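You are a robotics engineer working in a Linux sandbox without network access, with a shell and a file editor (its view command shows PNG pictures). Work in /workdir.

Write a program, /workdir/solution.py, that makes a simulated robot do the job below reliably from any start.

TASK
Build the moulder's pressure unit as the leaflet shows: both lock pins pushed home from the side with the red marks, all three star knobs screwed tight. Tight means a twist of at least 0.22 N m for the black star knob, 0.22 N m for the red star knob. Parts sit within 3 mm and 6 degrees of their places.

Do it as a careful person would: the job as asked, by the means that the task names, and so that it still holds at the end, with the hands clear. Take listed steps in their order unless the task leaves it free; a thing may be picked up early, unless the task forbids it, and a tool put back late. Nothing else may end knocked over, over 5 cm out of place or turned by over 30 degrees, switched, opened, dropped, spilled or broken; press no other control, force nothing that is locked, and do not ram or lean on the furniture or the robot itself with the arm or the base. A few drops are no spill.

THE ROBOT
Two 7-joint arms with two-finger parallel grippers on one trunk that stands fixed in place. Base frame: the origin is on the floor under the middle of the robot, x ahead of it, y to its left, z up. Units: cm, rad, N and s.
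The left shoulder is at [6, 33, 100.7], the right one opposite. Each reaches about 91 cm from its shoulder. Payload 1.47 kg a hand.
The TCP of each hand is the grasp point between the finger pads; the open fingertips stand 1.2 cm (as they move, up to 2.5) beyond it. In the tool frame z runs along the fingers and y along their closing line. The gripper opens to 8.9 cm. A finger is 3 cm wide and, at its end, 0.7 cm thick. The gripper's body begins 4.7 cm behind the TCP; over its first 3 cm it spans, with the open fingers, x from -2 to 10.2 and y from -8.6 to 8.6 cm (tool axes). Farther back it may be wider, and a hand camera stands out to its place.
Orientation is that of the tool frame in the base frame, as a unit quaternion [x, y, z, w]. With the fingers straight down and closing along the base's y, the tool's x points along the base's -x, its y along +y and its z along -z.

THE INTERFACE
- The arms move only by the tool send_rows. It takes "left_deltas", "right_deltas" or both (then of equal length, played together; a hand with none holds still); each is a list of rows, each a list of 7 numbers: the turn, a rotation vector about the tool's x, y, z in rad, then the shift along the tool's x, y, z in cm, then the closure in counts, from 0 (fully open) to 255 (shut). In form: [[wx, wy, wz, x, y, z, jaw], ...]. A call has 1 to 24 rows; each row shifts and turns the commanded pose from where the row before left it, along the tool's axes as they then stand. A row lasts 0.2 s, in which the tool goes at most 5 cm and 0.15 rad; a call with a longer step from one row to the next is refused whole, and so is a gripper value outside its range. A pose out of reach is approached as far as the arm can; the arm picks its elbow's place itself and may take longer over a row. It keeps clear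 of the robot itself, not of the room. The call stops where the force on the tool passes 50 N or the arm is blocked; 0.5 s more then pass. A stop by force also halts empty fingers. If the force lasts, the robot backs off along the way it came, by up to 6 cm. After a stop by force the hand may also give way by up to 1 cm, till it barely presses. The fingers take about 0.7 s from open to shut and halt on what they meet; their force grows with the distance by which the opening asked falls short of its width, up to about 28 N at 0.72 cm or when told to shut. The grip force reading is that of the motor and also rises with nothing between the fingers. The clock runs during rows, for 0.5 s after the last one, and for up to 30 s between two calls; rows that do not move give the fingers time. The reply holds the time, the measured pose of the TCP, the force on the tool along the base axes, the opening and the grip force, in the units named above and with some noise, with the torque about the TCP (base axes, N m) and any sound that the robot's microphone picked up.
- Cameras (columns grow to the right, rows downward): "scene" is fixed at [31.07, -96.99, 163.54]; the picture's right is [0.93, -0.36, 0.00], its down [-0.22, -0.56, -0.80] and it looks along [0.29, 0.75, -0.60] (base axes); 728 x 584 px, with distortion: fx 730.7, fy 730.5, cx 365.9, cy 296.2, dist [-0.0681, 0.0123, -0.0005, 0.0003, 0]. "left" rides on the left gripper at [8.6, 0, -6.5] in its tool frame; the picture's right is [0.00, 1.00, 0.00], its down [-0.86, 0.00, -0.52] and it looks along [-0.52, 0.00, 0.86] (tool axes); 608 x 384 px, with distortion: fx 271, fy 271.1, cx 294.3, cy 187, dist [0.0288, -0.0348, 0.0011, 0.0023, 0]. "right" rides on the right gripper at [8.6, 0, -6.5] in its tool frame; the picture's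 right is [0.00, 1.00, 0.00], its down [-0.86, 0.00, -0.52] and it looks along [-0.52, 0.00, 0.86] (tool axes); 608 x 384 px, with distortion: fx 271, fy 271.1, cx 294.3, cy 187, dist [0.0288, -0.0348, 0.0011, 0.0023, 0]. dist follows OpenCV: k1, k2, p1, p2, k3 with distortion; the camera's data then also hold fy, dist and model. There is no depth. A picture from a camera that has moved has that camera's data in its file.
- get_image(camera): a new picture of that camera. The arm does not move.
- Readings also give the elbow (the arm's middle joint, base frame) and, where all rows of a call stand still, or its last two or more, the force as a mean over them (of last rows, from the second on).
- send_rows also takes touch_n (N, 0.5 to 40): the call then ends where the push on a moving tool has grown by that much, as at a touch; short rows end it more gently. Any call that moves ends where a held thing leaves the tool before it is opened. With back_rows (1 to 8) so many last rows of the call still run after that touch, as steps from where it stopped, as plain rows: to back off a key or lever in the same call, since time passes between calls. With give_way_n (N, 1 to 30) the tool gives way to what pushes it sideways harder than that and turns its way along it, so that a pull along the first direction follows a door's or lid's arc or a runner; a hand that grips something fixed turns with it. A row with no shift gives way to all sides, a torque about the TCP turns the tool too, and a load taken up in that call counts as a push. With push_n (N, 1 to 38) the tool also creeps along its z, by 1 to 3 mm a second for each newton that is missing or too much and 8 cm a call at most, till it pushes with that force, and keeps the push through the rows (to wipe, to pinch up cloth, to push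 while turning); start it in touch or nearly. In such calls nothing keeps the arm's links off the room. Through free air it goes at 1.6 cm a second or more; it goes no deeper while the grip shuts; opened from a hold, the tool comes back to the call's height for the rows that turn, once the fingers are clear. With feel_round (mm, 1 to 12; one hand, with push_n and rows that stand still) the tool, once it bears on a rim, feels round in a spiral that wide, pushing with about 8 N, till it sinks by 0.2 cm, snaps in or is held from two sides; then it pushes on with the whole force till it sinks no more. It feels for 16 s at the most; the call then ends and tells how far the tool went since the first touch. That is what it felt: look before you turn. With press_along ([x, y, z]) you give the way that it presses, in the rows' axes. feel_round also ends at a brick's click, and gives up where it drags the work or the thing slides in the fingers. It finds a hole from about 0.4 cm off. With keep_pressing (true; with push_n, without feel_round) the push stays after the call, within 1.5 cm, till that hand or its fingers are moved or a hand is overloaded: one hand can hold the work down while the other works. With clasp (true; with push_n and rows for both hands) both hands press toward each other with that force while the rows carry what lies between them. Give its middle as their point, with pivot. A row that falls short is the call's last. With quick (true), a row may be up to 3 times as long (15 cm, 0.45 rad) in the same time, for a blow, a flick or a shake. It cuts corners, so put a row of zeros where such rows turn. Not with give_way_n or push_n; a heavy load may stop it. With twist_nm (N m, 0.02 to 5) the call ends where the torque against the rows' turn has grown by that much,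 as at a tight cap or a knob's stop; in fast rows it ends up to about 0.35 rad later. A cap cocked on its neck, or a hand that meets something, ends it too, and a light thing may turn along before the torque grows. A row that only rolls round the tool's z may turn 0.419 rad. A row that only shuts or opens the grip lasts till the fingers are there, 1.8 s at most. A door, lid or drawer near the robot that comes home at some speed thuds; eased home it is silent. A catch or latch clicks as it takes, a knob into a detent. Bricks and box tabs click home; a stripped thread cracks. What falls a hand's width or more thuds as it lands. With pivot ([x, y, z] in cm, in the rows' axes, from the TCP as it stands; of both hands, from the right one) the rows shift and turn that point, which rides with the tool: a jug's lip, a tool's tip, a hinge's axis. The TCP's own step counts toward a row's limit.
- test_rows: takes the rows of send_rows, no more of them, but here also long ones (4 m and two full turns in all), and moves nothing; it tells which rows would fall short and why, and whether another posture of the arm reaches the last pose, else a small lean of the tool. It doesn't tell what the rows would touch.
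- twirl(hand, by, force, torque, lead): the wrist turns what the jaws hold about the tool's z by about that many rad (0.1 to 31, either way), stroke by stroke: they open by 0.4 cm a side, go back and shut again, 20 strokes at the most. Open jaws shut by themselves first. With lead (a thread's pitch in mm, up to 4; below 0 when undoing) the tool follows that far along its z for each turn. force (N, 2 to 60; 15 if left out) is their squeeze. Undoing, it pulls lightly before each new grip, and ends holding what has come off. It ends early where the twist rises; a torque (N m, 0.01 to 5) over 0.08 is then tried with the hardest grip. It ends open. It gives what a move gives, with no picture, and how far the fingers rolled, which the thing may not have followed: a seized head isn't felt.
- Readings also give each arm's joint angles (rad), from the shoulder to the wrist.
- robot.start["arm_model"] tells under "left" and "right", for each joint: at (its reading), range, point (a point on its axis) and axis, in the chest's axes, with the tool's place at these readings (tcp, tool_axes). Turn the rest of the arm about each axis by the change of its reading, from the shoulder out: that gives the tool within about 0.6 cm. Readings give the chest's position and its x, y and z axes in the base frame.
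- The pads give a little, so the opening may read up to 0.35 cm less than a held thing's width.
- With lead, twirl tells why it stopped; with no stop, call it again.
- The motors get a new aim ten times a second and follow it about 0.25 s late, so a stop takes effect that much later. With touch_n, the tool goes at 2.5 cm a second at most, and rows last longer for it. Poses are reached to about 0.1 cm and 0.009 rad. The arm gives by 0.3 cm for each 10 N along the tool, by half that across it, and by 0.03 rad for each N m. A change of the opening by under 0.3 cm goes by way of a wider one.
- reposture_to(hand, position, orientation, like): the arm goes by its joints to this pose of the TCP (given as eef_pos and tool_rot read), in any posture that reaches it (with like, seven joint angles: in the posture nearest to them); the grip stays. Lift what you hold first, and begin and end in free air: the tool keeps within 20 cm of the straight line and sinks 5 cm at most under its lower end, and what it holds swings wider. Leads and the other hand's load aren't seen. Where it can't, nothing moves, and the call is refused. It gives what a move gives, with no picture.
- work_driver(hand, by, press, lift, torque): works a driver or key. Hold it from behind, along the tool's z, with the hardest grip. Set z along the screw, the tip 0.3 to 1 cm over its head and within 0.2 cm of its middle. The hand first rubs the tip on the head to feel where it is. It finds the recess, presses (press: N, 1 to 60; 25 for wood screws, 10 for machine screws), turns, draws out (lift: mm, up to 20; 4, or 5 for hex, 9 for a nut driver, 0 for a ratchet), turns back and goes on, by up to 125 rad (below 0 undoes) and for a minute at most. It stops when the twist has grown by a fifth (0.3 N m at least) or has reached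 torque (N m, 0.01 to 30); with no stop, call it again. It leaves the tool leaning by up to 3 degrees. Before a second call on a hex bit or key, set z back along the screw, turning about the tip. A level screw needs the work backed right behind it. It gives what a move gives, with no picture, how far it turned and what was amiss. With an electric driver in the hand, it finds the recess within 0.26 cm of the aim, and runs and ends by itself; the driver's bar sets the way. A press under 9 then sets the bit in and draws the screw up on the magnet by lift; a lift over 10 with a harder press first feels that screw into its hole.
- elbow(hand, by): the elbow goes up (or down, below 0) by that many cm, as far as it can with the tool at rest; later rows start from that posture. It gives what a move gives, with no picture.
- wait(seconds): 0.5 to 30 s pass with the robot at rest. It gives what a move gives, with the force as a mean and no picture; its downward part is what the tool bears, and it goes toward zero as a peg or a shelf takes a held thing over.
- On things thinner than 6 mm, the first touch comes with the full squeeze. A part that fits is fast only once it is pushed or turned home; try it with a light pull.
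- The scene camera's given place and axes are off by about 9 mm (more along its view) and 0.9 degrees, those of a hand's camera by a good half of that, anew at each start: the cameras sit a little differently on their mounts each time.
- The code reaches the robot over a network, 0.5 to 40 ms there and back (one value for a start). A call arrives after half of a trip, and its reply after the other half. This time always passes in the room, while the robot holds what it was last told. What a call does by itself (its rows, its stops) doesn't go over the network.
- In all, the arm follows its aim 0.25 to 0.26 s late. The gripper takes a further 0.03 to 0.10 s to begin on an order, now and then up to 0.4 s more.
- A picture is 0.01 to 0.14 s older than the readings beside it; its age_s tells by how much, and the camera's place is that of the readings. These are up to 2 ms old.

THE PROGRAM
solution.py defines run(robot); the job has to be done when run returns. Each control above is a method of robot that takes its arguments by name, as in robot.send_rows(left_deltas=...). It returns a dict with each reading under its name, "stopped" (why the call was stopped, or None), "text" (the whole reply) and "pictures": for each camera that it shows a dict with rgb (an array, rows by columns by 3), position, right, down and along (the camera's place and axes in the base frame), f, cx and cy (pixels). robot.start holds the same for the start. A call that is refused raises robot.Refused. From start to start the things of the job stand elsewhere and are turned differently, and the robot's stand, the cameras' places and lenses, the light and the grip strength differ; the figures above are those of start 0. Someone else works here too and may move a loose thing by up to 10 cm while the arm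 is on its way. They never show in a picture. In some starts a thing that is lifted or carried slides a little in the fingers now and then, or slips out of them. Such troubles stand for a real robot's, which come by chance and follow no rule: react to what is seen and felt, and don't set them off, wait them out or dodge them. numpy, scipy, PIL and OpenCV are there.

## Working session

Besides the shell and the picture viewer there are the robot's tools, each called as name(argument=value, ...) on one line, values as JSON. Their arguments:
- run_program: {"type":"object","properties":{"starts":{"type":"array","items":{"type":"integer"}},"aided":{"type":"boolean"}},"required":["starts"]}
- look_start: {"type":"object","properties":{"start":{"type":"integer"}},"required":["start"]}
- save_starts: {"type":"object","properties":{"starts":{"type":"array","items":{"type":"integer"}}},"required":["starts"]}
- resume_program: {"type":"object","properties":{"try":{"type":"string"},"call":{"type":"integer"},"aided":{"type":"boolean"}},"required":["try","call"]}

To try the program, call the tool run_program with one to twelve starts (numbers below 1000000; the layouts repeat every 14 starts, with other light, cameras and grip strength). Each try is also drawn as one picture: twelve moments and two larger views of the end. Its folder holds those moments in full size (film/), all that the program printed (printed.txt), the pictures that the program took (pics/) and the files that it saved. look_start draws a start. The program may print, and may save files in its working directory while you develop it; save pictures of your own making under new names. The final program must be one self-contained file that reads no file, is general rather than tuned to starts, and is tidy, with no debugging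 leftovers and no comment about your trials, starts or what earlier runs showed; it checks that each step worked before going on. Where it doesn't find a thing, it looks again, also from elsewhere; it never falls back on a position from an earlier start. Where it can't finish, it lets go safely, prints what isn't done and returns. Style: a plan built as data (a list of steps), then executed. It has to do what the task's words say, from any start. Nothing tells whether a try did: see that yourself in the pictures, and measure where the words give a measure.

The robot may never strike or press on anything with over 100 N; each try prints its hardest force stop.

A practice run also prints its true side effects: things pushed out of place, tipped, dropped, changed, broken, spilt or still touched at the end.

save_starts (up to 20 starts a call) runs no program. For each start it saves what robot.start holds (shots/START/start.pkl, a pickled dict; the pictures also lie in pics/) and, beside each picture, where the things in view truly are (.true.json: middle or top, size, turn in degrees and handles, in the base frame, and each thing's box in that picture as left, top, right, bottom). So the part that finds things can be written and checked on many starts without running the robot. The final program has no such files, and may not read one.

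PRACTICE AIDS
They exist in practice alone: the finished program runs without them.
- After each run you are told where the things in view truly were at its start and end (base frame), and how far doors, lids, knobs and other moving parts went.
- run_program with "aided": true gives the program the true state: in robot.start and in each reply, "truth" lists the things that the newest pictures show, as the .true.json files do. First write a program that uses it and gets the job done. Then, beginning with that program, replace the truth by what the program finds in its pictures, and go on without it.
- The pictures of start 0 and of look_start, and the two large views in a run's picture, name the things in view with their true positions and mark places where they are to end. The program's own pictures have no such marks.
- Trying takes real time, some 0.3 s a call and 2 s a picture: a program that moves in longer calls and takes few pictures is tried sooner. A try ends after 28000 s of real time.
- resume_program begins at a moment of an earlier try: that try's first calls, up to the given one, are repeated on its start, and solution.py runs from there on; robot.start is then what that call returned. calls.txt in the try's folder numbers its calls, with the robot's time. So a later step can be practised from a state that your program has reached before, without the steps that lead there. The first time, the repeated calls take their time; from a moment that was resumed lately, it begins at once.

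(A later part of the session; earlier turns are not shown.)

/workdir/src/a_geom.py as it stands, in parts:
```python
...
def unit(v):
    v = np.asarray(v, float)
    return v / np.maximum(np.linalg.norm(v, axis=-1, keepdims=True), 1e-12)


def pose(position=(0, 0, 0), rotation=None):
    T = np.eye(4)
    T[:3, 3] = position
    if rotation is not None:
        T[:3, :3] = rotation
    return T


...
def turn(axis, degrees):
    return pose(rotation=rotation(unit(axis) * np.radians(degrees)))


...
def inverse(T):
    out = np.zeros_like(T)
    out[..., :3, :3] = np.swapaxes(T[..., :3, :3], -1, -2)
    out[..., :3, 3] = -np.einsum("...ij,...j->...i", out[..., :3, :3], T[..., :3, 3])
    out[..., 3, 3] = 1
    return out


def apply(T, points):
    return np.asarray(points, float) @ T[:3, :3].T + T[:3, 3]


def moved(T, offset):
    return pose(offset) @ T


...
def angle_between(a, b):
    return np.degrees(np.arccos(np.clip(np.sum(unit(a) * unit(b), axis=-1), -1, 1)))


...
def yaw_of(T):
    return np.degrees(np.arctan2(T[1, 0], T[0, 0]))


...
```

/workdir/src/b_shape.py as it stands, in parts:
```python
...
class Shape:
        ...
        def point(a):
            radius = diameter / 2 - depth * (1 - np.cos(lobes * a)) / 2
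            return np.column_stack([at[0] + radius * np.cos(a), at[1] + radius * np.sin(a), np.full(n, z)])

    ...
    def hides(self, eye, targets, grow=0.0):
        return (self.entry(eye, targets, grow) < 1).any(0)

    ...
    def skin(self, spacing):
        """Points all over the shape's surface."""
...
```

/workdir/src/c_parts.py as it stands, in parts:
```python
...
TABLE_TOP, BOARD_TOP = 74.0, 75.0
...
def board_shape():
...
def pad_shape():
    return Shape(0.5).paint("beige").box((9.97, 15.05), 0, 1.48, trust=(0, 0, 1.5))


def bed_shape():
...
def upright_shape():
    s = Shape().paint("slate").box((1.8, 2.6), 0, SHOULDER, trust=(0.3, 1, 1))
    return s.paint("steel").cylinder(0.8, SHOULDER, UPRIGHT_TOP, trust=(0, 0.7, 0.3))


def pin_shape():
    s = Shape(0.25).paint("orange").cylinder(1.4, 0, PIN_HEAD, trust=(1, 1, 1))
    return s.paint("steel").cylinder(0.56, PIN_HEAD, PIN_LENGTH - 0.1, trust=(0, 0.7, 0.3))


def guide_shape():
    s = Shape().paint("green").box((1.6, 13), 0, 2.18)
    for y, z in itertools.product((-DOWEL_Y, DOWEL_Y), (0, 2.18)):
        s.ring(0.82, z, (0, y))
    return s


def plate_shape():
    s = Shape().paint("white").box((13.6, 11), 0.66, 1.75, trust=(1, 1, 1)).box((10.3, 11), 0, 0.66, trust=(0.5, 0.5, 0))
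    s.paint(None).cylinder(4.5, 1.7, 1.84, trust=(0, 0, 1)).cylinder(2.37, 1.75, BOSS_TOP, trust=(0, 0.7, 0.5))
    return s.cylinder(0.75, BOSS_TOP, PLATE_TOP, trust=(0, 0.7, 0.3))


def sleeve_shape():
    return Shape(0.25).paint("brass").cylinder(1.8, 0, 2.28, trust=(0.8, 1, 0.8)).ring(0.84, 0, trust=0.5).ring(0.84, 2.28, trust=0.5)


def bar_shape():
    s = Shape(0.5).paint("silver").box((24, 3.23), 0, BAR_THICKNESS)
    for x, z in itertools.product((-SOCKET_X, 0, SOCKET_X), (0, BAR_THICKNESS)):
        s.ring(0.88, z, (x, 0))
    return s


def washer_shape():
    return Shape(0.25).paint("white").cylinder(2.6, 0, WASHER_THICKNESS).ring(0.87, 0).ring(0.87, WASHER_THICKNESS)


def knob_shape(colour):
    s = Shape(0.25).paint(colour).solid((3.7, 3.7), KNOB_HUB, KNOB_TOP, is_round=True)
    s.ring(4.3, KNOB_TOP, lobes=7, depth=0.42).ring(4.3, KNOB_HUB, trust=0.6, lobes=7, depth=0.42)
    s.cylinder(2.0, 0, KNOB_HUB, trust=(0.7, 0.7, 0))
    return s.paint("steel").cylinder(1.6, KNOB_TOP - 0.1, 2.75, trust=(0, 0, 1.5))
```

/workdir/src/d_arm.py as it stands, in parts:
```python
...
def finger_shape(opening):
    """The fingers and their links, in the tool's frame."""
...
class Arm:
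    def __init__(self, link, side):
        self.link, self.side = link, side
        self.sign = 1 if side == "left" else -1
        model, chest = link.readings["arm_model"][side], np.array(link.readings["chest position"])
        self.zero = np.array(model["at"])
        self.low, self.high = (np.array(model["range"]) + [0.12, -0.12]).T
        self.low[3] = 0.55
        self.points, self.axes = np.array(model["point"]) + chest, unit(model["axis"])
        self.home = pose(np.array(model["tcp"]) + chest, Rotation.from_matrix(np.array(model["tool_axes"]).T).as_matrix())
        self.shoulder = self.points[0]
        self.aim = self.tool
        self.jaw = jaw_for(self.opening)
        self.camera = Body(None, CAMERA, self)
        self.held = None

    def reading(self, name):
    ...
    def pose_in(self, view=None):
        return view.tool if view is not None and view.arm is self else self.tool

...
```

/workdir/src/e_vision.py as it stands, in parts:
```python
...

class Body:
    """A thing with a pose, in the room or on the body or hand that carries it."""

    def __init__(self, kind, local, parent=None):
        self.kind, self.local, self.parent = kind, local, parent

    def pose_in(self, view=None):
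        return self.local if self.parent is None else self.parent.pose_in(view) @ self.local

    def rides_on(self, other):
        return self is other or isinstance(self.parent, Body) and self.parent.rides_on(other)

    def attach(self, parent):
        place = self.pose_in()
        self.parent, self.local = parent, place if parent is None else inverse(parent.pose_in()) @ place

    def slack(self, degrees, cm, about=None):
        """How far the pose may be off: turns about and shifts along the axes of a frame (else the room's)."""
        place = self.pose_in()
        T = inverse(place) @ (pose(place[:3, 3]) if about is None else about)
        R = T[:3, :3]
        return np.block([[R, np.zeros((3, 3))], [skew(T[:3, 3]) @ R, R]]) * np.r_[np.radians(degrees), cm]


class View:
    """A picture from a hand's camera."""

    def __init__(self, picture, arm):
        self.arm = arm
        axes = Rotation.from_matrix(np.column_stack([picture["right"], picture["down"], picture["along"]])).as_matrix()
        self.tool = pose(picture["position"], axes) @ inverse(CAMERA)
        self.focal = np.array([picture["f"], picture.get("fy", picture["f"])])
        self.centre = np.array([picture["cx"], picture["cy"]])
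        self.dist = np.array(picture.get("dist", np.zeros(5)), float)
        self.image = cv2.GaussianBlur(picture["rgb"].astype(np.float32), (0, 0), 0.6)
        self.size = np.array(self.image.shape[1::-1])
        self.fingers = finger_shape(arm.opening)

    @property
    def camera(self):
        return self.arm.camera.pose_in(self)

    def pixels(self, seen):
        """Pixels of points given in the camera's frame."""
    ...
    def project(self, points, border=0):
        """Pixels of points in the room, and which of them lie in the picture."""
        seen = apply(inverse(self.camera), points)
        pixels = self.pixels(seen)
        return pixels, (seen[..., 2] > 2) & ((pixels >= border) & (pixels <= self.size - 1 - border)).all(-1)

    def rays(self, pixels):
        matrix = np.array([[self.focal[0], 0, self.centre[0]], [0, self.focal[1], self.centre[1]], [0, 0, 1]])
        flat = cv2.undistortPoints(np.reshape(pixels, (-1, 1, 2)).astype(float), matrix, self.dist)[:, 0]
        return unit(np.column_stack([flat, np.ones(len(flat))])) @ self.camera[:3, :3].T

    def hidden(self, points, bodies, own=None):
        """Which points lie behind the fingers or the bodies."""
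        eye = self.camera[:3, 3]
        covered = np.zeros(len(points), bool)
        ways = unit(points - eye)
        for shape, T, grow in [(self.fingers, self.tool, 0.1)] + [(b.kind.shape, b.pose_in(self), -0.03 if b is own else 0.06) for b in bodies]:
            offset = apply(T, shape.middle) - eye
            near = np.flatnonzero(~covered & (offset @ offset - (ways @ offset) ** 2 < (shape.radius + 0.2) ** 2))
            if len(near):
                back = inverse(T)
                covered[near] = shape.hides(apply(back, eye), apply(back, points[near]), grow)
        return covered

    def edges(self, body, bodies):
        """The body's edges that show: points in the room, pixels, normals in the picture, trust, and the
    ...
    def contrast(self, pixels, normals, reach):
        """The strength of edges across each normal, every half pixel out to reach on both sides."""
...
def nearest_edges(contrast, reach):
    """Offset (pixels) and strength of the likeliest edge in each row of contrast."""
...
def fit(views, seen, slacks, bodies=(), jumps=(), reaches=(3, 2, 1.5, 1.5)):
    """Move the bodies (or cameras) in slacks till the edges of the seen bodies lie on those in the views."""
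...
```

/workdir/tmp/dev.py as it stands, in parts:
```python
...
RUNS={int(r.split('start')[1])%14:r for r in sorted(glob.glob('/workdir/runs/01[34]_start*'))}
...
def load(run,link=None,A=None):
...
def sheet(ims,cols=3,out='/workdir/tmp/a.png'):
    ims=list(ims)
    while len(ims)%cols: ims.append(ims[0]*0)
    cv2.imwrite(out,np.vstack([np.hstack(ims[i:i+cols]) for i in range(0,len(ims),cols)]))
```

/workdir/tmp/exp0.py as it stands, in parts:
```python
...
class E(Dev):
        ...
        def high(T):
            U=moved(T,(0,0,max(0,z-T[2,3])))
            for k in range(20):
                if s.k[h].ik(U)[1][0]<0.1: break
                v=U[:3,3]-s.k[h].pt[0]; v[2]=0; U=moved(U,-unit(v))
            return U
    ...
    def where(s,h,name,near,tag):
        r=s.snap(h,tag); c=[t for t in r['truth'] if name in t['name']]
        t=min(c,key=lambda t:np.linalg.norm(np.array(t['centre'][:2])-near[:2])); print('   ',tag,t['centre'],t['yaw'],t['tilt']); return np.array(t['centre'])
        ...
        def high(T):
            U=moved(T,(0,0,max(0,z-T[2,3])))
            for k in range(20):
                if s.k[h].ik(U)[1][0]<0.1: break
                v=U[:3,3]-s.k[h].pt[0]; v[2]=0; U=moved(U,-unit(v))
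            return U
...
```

```bash
cd /workdir; cat >> src/c_parts.py <<'E'


@dataclass(eq=False)
class Kind:
    """A kind of thing: its shape, and the ways it can lie as (tilt, lift above the ground, yaws that look alike)."""
    name: str
    shape: Shape
    count: int
    rests: list
    spins: tuple = (0,)

    def __post_init__(self):
        self.colour = self.shape.colours[0]
        self.skin = self.shape.skin(0.6 if self.shape.radius < 20 else 4.0)


FLAT, OVER = np.eye(4), turn(Y, 180)
KNOB_RESTS = [(FLAT, 0, 1), (OVER, 0, 1), (turn(Y, 52), 0, 360), (turn(Y, 90), 0, 360)]
BOARD = Kind("board", board_shape(), 1, [(FLAT, 0, 180)])
PAD = Kind("pad", pad_shape(), 1, [(FLAT, 0, 180)])
BED = Kind("bed", bed_shape(), 1, [(FLAT, 0, 360)])
UPRIGHT = Kind("upright", upright_shape(), 2, [(FLAT, 0, 180), (turn(Y, 90), 0, 360), (turn(X, 90), 0, 360)])
PIN = Kind("lock pin", pin_shape(), 2, [(turn(Y, 90), 0.6, 360), (turn(Y, 96), 0, 360), (FLAT, 0, 1)])
GUIDE = Kind("side guide", guide_shape(), 2, [(FLAT, 0, 180), (turn(Y, 90), 0, 180)])
PLATE = Kind("pressure plate", plate_shape(), 1, [(FLAT, 0, 180)])
SLEEVE = Kind("gap sleeve", sleeve_shape(), 1, [(FLAT, 0, 1), (turn(Y, 90), 0, 180)])
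BAR = Kind("bridge bar", bar_shape(), 1, [(FLAT, 1.0, 180), (FLAT, 0, 180)])
WASHER = Kind("washer", washer_shape(), 2, [(FLAT, 0.7, 1), (FLAT, 0, 1)])
BLACK_KNOB = Kind("black star knob", knob_shape("black"), 2, KNOB_RESTS, (0, 17, 34))
RED_KNOB = Kind("red star knob", knob_shape("red"), 1, KNOB_RESTS, (0, 17, 34))
E
python3 - <<'E'
s=open('/workdir/src/e_vision.py').read()
s=s.replace('''

class Body:''','''
# Bounds of log(red / green), log(blue / green) and log(brightness), with the board scaled to BOARD_RGB.
BOARD_RGB = np.array([73.0, 100.0, 135.0])
COLOURS = {
    "blue": [(-0.36, -0.23), (0.24, 0.34), (4.0, 5.0)],
    "beige": [(-0.01, 0.06), (-0.11, -0.06), (5.0, 5.4)],
    "grey": [(-0.08, 0.0), (0.01, 0.08), (4.4, 4.95)],
    "white": [(-0.05, 0.03), (-0.03, 0.03), (5.2, 6.0)],
    "silver": [(-0.13, -0.01), (0.03, 0.16), (4.75, 5.5)],
    "slate": [(-0.2, 0.0), (0.02, 0.2), (4.1, 5.1)],
    "steel": [(-0.08, 0.05), (-0.04, 0.07), (4.7, 6.0)],
    "black": [(-0.12, 0.08), (-0.06, 0.14), (2.0, 4.35)],
    "green": [(-1.5, -0.35), (-0.8, -0.15), (3.0, 5.2)],
    "red": [(0.5, 2.0), (-0.25, 0.2), (3.4, 5.1)],
    "orange": [(0.38, 0.7), (-1.6, -0.42), (3.9, 5.1)],
    "brass": [(-0.15, 0.38), (-2.0, -0.47), (3.0, 5.4)],
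}


class Body:''',1)
s=s.replace('''        self.fingers = finger_shape(arm.opening)
''','''        self.fingers = finger_shape(arm.opening)
        self.maps = {}
        coarse = self.image[::4, ::4].reshape(-1, 3)
        bluish = coarse[(coarse[:, 2] > 1.3 * coarse[:, 0]) & (coarse[:, 2] > 1.12 * coarse[:, 1]) & (coarse[:, 2] > 60)]
        if len(bluish) > 0.08 * len(coarse):
            arm.board_colours.append(np.median(bluish, axis=0))
''')
s=s.replace('''    def hidden(self''','''    def likeness(self, colour):
        """For each pixel, from 0 to 1: how well it has the colour."""
        if not self.maps:
            gain = BOARD_RGB / np.median(self.arm.board_colours or [BOARD_RGB], axis=0)
            red, green, blue = cv2.split(np.log(self.image * gain.astype(np.float32) + 8))
            self.maps[None] = red - green, blue - green, (red + green + blue) / 3
        if colour not in self.maps:
            self.maps[colour] = np.exp(-sum(((np.clip(value, *bounds) - value) / soft) ** 2 for value, bounds, soft
                                            in zip(self.maps[None], COLOURS[colour], (0.04, 0.04, 0.15))))
        return self.maps[colour]

    def depths(self, bodies):
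        """For every fourth pixel: how far away the fingers or the bodies are."""
        eye = self.camera[:3, 3]
        grid = np.stack(np.meshgrid(*[np.arange(1.5, n, 4) for n in self.size]), -1)
        ways = self.rays(grid)
        depth = np.full(len(ways), np.inf)
        for shape, T, grow in [(self.fingers, self.tool, 0.15)] + [(b.kind.shape, b.pose_in(self), 0.1) for b in bodies]:
            near, back = passing(shape, T, eye, ways), inverse(T)
            if len(near):
                depth[near] = np.minimum(depth[near], shape.entry(apply(back, eye), apply(back, eye + ways[near]), grow).min(0))
        return depth.reshape(grid.shape[:2])

    def hidden(self''')
s=s.replace('''            offset = apply(T, shape.middle) - eye
            near = np.flatnonzero(~covered & (offset @ offset - (ways @ offset) ** 2 < (shape.radius + 0.2) ** 2))
            if len(near):
                back = inverse(T)
                covered[near] = shape''','''            near = passing(shape, T, eye, ways)
            if len(near):
                back = inverse(T)
                covered[near] |= shape''')
s=s.replace('''class View:''','''def passing(shape, T, eye, ways):
    """The rays from eye that come near a shape at pose T."""
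    offset = apply(T, shape.middle) - eye
    return np.flatnonzero(offset @ offset - (ways @ offset) ** 2 < (shape.radius + 0.2) ** 2)


class View:''')
s+='''

def edge_support(views, body, bodies):
    """The share of the body's edges that the views confirm, and the share of all its edges that they show."""
    confirmed = shown = most = 0.0
    for view in views:
        _, pixels, normals, trust, _ = view.edges(body, bodies)
        if len(trust) >= 5:
            offsets, strength = nearest_edges(view.contrast(pixels, normals, 2), 2)
            confirmed += trust ** 2 @ (np.clip(strength / 12, 0, 1) * np.exp(-offsets ** 2))
            shown += trust @ trust
            most = max(most, trust @ trust)
    return confirmed / max(shown, 1e-6), most / (body.kind.shape.edge_trust ** 2).sum()


class Probes:
    """Points in a thing that show its colours from above, and points round it that do not."""

    def __init__(self, shape, tilt):
        random = np.random.default_rng(0)
        up = tilt[2, :3]
        eyes = [shape.middle + 60 * (Z + lean) @ tilt[:3, :3] for lean in (0.4 * X, -0.4 * X, 0.4 * Y, -0.4 * Y)]
        colours, self.groups = np.array(shape.colours), []
        for colour in dict.fromkeys(c for c in shape.colours if c):
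            pick = random.choice(np.flatnonzero(colours == colour), 600)
            points = shape.centres[pick] + np.maximum(shape.halves[pick] - 0.15, 0.02) * random.uniform(-1, 1, (600, 3))
            points = points[shape.distance(points) < 0]
            for eye in eyes:
                points = points[colours[shape.entry(eye, points).argmin(0)] == colour]
            if len(points) > 12:
                self.groups.append((colour, points[:24], 1.0 if self.groups else 2.0))
        margin = 0.5 + 0.04 * shape.radius
        points = shape.middle + (shape.halves[:1] * 0 + (shape.high - shape.low) / 2 + 1.3 * margin) * random.uniform(-1, 1, (3000, 3))
        points = points[(shape.distance(points) < 1.3 * margin) & ~shape.hides(shape.middle + 500 * up, points - 20 * up, 0.8 * margin)]
        self.groups.append((shape.colours[0], points[:32], -1.0))

    def rate(self, views, depths, poses, most=32):
        """How well the colours in the views agree with the thing lying at each of the poses, up to 1."""
        inside = around = 0.0
        for colour, points, weight in self.groups:
            agree, count = colour_votes(views, depths, colour, points[:most] @ poses[:, :3, :3].transpose(0, 2, 1) + poses[:, None, :3, 3])
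            share = agree.sum(1) / np.maximum(count.sum(1), 0.6 * count.shape[1])
            if weight > 0:
                inside = inside + weight * share
            else:
                around = share
        return inside / sum(max(weight, 0) for _, _, weight in self.groups) * (1 - 0.8 * around)


def colour_votes(views, depths, colour, points):
    """For each point: the summed likeness to the colour in the views that show it, and their number."""
    agree, count = np.zeros((2, *points.shape[:-1]))
    for view, depth in zip(views, depths):
        pixels, inside = view.project(points)
        column, row = np.rint(pixels[inside]).astype(int).T
        distance = np.linalg.norm(points[inside] - view.camera[:3, 3], axis=-1)
        shown = (distance < depth[row // 4, column // 4]) & (distance < 50)
        agree[inside] += shown * view.likeness(colour)[row, column]
        count[inside] += shown
    return agree, count
'''
s=s.replace("(shape.halves[:1] * 0 + (shape.high - shape.low) / 2 + 1.3 * margin)","((shape.high - shape.low) / 2 + 1.3 * margin)")
open('/workdir/src/e_vision.py','w').write(s)
s=open('/workdir/src/d_arm.py').read()
s=s.replace("        self.held = None\n","        self.board_colours = []\n        self.held = None\n")
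open('/workdir/src/d_arm.py','w').write(s)
E
cat > src/f_scene.py <<'E'

# ---------------------------------------------------------------- the things on the table

TABLE_AREA = np.array([[48.0, 100.0], [-52.0, 72.0]])


class Scene:
    """Where everything is believed to be."""

    def __init__(self):
        self.board = None
        self.bodies = []

    def ground(self, spots, bodies=()):
        """The height of the table, the board or the bodies at each spot (x, y)."""
        points = np.column_stack([spots, np.full(len(spots), TABLE_TOP)])
        if self.board is None:
            return np.full(len(spots), BOARD_TOP)
        on_board = (np.abs(apply(inverse(self.board.local), points)[:, :2]) < BOARD.shape.high[:2]).all(1)
        heights = np.where(on_board, BOARD_TOP, TABLE_TOP)
        for body in bodies:
            T, shape = body.pose_in(), body.kind.shape
            eye = T[:3, 3] + 1000 * Z
            near, back = passing(shape, T, eye, unit(points - eye)), inverse(T)
            if len(near):
                entry = shape.entry(apply(back, eye), apply(back, points[near])).min(0)
                heights[near] = np.maximum(heights[near], eye[2] + entry * (TABLE_TOP - eye[2]))
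        return heights

    def resting_slack(self, body, cm=0.4, degrees=6.0):
        """Slack for a thing at rest; it may lean where the ground under it is not level."""
        under = self.ground(apply(body.local, body.kind.skin)[:, :2], [b for b in self.bodies if b is not body])
        uneven = np.ptp(under) > 0.3
        about = pose(apply(body.local, body.kind.shape.middle))
        return body.slack([5.0 if uneven else 0.7] * 2 + [degrees], [cm, cm, 0.5 if uneven else 0.06], about)

    def guesses(self, kind, views, depths, area):
        """Poses of a kind that agree best with the colours in the views, for each way it can lie."""
        shape = kind.shape
        step = float(np.clip(0.25 * shape.halves[0, :2].min(), 0.3, 2.0))
        spots = np.stack(np.meshgrid(*[np.arange(*limits, step) for limits in area]), -1).reshape(-1, 2)
        ground = self.ground(spots, self.bodies)
        for tilt, lift, period in kind.rests:
            rest = moved(tilt, -apply(tilt, shape.centres[0]) * [1, 1, 0] + (lift - apply(tilt, kind.skin)[:, 2].min()) * Z)
            anchors = np.column_stack([spots, ground + apply(rest, shape.centres[0])[2]])
            agree, count = colour_votes(views, depths, kind.colour, anchors)
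            places = np.column_stack([spots, ground])[agree > 0.3 * np.maximum(count, 1)]
            yaws = np.linspace(0, period, int(np.ceil(np.radians(period) * shape.radius / (1.5 * step))), endpoint=False)
            turned = np.array([turn(Z, yaw) @ rest for yaw in yaws])
            poses = np.tile(turned, (len(places), 1, 1))
            poses[:, :3, 3] += np.repeat(places, len(yaws), axis=0)
            probes = Probes(shape, tilt)
            for most, keep in ((2, 12000), (8, 2000), (32, 2000)):
                rating = probes.rate(views, depths, poses, most)
                order = np.argsort(-rating)[:keep]
                poses, rating = poses[order], rating[order]
            for _ in range(kind.count + 1):
                if not len(poses) or rating[0] < 0.3:
                    break
                yield rating[0], poses[0], probes
                apart = np.linalg.norm(poses[:, :3, :3] @ shape.middle + poses[:, :3, 3] - apply(poses[0], shape.middle), axis=1) > 0.7 * shape.radius
                poses, rating = poses[apart], rating[apart]

    def search(self, kind, views, area=TABLE_AREA):
        """Things of a kind, other than the known ones, that the views show; the surest first, with their rating."""
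        depths = [view.depths(self.bodies) for view in views]
        guesses = sorted(self.guesses(kind, views, depths, area), key=lambda guess: -guess[0])
        found = []
        for rating, T, probes in guesses:
            near = closest_views(views, T[:3, 3], 4)
            for spin in kind.spins:
                body = Body(kind, T @ turn(Z, spin))
                fit(near, [body], {body: self.resting_slack(body)}, self.bodies, jumps=(7, 4), reaches=(2, 1.5, 1.5))
                support = edge_support(near, body, self.bodies)[0]
                colour = probes.rate(views, depths, body.local[None])[0]
                body.note = rating, support, colour
                found.append((support * np.sqrt(colour), body))
        found.sort(key=lambda entry: -entry[0])
        distinct = []
        for rating, body in found:
            if not any(overlap(body, other) for other in self.bodies + [b for _, b in distinct]):
                distinct.append((rating, body))
        return distinct


def overlap(a, b):
    """Whether two bodies are deep in each other."""
    return b.kind.shape.distance(apply(inverse(b.pose_in()) @ a.pose_in(), np.vstack([a.kind.skin, a.kind.shape.centres]))).min() < -0.23


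def closest_views(views, point, most):
    showing = [view for view in views if view.project(point, 10)[1] and not view.hidden(point[None], ())[0]]
    return sorted(showing, key=lambda view: np.linalg.norm(view.camera[:3, 3] - point))[:most]
E
cat >> tmp/dev.py <<'E'
NAMES={'moulder bed':BED,'side guide':GUIDE,'bridge upright':UPRIGHT,'lock pin':PIN,'nylon washer':WASHER,'pressure plate':PLATE,'gap sleeve':SLEEVE,'bridge bar':BAR,'black star knob':BLACK_KNOB,'red star knob':RED_KNOB,'blue parts board':BOARD}
def against(body,truth):
    T=body.pose_in(); P=apply(T,body.kind.skin); c=apply(T,body.kind.shape.middle)
    ts=[t for t in truth if NAMES.get(t['name']) is body.kind]
    if not ts: return np.full(3,9.),0,0,0
    t=min(ts,key=lambda t:np.linalg.norm(t['centre']-c)); e=c-t['centre']
    tilt=angle_between(T[:3,2],Z); yaw=(yaw_of(T)-t['yaw']+90)%180-90
    if body.kind in(PIN,SLEEVE,WASHER,BLACK_KNOB,RED_KNOB): yaw=0
    return e,tilt,t['tilt'],yaw
E
cat > tmp/t4.py <<'E'
exec(open('/workdir/tmp/dev.py').read())
M=pickle.load(open('tmp/mounts.pkl','rb'))
for L in eval(sys.argv[1]):
    A,V,truth=load(RUNS[L])
    for s in A: A[s].camera.local=M[L,s]
    S=Scene(); t=[t for t in truth if 'board' in t['name']][0]; S.board=Body(BOARD,pose([*t['centre'][:2],75])@turn(Z,t['yaw']))
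    vs=[v for v in V if v.tag=='survey']
    for k in (BED,PLATE,BAR,GUIDE,UPRIGHT,PIN,RED_KNOB,BLACK_KNOB,WASHER,SLEEVE):
        t0=time.time(); F=S.search(k,vs); dt=time.time()-t0
        out=[]
        for i,(r,b) in enumerate(F[:k.count+1]):
            e,tl,tt,yw=against(b,truth)
            out.append(f"{r:.2f}{np.array(b.note)}"+(f" e{e} t{tl:.0f}/{tt} y{yw:.1f}" if i<k.count or np.abs(e).max()<1 else ' x'))
        print(L,k.name[:9].ljust(9),'%.1fs'%dt,' ; '.join(out))
        S.bodies+=[b for r,b in F[:k.count]]
E
python3 tmp/t4.py '[0,2]'
```

```text
0 bed       2.0s 0.89[0.83 0.9  0.97] e[-0.04  0.    0.04] t0/0 y0.3
0 pressure  1.5s 0.32[0.77 0.4  0.66] e[35.52 -7.22 -1.06] t1/0 y10.7 ; 0.18[0.8  0.19 0.84] x
0 bridge ba 13.6s 0.86[0.95 0.88 0.96] e[0.06 0.   0.02] t0/0 y-0.1 ; 0.59[0.91 0.63 0.9 ] e[ 0.48  0.14 -0.93] t2/0 y0.1
0 side guid 3.6s 0.84[0.85 0.92 0.84] e[ 0.06 -0.02  0.1 ] t0/0 y-0.3 ; 0.83[0.97 0.85 0.95] e[ 0.04 -0.01  0.05] t0/0 y0.3
0 upright   52.1s 0.58[0.67 0.72 0.64] e[0.08 0.01 0.07] t0/0 y0.5 ; 0.57[0.69 0.7  0.67] e[ 0.05 -0.01  0.03] t0/0 y1.1 ; 0.31[0.75 0.38 0.67] x
0 lock pin  2.1s 0.72[0.92 0.72 1.  ] e[ 0.06  0.03 -0.  ] t91/90 y0.0 ; 0.69[0.97 0.7  0.98] e[0.07 0.04 0.01] t91/90 y0.0 ; 0.21[0.32 0.38 0.32] x
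0 red star  3.6s 0.73[0.58 0.86 0.7 ] e[0.14 0.02 0.12] t0/0 y0.0 ; 0.15[0.59 0.24 0.36] x
0 black sta 5.7s 0.71[0.73 0.79 0.8 ] e[ 0.11 -0.01  0.11] t0/0 y0.0 ; 0.68[0.72 0.8  0.72] e[0.02 0.03 0.15] t0/0 y0.0 ; 0.37[0.72 0.46 0.65] x
0 washer    2.0s 0.77[0.77 0.89 0.75] e[ 0.06 -0.    0.07] t0/0 y0.0 ; 0.75[0.76 0.93 0.65] e[ 0.07 -0.    0.08] t0/0 y0.0 ; 0.34[0.79 0.38 0.81] x
0 gap sleev 1.1s 0.67[0.72 0.79 0.71] e[0.08 0.01 0.04] t0/0 y0.0
2 bed       2.2s 0.91[0.94 0.93 0.97] e[0.11 0.02 0.01] t0/0 y-0.0 ; 0.17[0.34 0.3  0.32] x
2 pressure  0.9s 0.70[0.99 0.7  0.99] e[-0.01  0.01 -0.02] t6/5 y0.3 ; 0.34[0.69 0.43 0.63] x
2 bridge ba 7.5s 0.89[0.94 0.91 0.95] e[-0.02  0.03  0.03] t0/0 y0.0 ; 0.62[0.91 0.67 0.85] e[ 0.42  0.02 -0.93] t2/0 y0.0
2 side guid 3.3s 0.79[0.9  0.85 0.86] e[ 0.01 -0.   -0.01] t0/0 y-0.3 ; 0.51[0.83 0.58 0.76] e[-0.22 -1.61 -0.03] t0/0 y0.3
2 upright   36.1s 0.58[0.63 0.76 0.57] e[-0.02  0.05  0.07] t0/0 y-0.6 ; 0.43[0.79 0.52 0.69] e[-9.89  4.12 -5.3 ] t90/0 y-84.8 ; 0.34[0.7  0.44 0.59] x
2 lock pin  2.4s 0.73[0.85 0.74 0.99] e[-0.    0.06  0.01] t91/90 y0.0 ; 0.72[0.93 0.72 0.99] e[-0.    0.05  0.03] t91/90 y0.0 ; 0.26[0.34 0.47 0.31] x
2 red star  4.2s 0.80[0.65 0.87 0.83] e[0.04 0.05 0.13] t0/0 y0.0 ; 0.29[0.62 0.46 0.41] x
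2 black sta 5.4s 0.78[0.57 0.84 0.85] e[0.04 0.06 0.08] t0/0 y0.0 ; 0.35[0.76 0.46 0.58] e[ 0.05 -0.49 -0.37] t69/49 y0.0 ; 0.26[0.74 0.33 0.61] x
2 washer    1.8s 0.73[0.77 0.91 0.66] e[-0.01  0.04  0.1 ] t0/0 y0.0 ; 0.71[0.76 0.9  0.62] e[-0.02  0.05  0.09] t0/0 y0.0 ; 0.28[0.69 0.35 0.6 ] x
2 gap sleev 1.0s 0.78[0.85 0.87 0.79] e[0.02 0.02 0.06] t0/0 y0.0
```

```bash
cd /workdir; cat > tmp/t5.py <<'E'
exec(open('/workdir/tmp/dev.py').read())
M=pickle.load(open('tmp/mounts.pkl','rb')); ims=[]
for L,name,near in [(0,'plate',None),(2,'black',None),(6,'knob',None),(10,'knob',None),(7,'knob',(91.9,-18.5)),(8,'knob',(81.1,-36.3)),(3,'sleeve',None),(2,'upright',(59.5,-15))]:
    A,V,truth=load(RUNS[L])
    for s in A: A[s].camera.local=M[L,s]
    ts=[t for t in truth if name in t['name']]
    t=min(ts,key=lambda t:np.hypot(*(np.array(t['centre'][:2])-near))) if near else max(ts,key=lambda t:t['tilt']); print(L,t)
    c=np.array(t['centre']); vs=closest_views([v for v in V if v.tag=='survey'],c,4)+closest_views([v for v in V if v.tag!='survey'],c,2)
    row=[]
    for v in vs:
        u=v.project(c)[0]; r=int(max(t['size'])*0.8*271/np.linalg.norm(v.camera[:3,3]-c))+6
        im=cv2.resize(cv2.getRectSubPix(v.p['rgb'][...,::-1].copy(),(2*r,2*r),tuple(u)),(200,200),interpolation=cv2.INTER_CUBIC); cv2.putText(im,f'{L} {v.tag[:5]}',(3,14),0,0.5,(0,255,255)); row.append(im)
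    ims+=row+[row[0]*0]*(6-len(row))
sheet(ims,6)
E
python3 tmp/t5.py
```

```text
0 {'name': 'pressure plate', 'centre': [60.8, 29.7, 79.2], 'size': [13.6, 11.0, 8.4], 'yaw': 174.0, 'tilt': 0, 'foot_top_z': [75.0, 83.4]}
2 {'name': 'black star knob', 'centre': [71.6, -36.9, 75.7], 'size': [4.2, 4.1, 2.7], 'yaw': -58.0, 'tilt': 49, 'foot_top_z': [72.6, 78.8]}
6 {'name': 'black star knob', 'centre': [51.8, -1.0, 75.7], 'size': [4.2, 4.1, 2.7], 'yaw': 160.0, 'tilt': 52, 'foot_top_z': [72.9, 78.5]}
10 {'name': 'red star knob', 'centre': [72.5, -26.7, 75.7], 'size': [4.2, 4.1, 2.7], 'yaw': 70.0, 'tilt': 52, 'foot_top_z': [72.9, 78.5]}
7 {'name': 'black star knob', 'centre': [91.9, -18.5, 75.3], 'size': [4.2, 4.1, 2.7], 'yaw': -146.0, 'tilt': 180, 'foot_top_z': [74.0, 76.7]}
8 {'name': 'red star knob', 'centre': [81.1, -36.3, 75.3], 'size': [4.2, 4.1, 2.7], 'yaw': -99.0, 'tilt': 180, 'foot_top_z': [74.0, 76.7]}
3 {'name': 'gap sleeve', 'centre': [50.9, -29.0, 74.9], 'size': [1.8, 1.8, 2.3], 'yaw': -92.0, 'tilt': 90, 'foot_top_z': [73.8, 76.0]}
2 {'name': 'bridge upright', 'centre': [59.5, -14.5, 80.2], 'size': [1.8, 2.6, 10.5], 'yaw': -90.0, 'tilt': 0, 'foot_top_z': [75.0, 85.5]}
```

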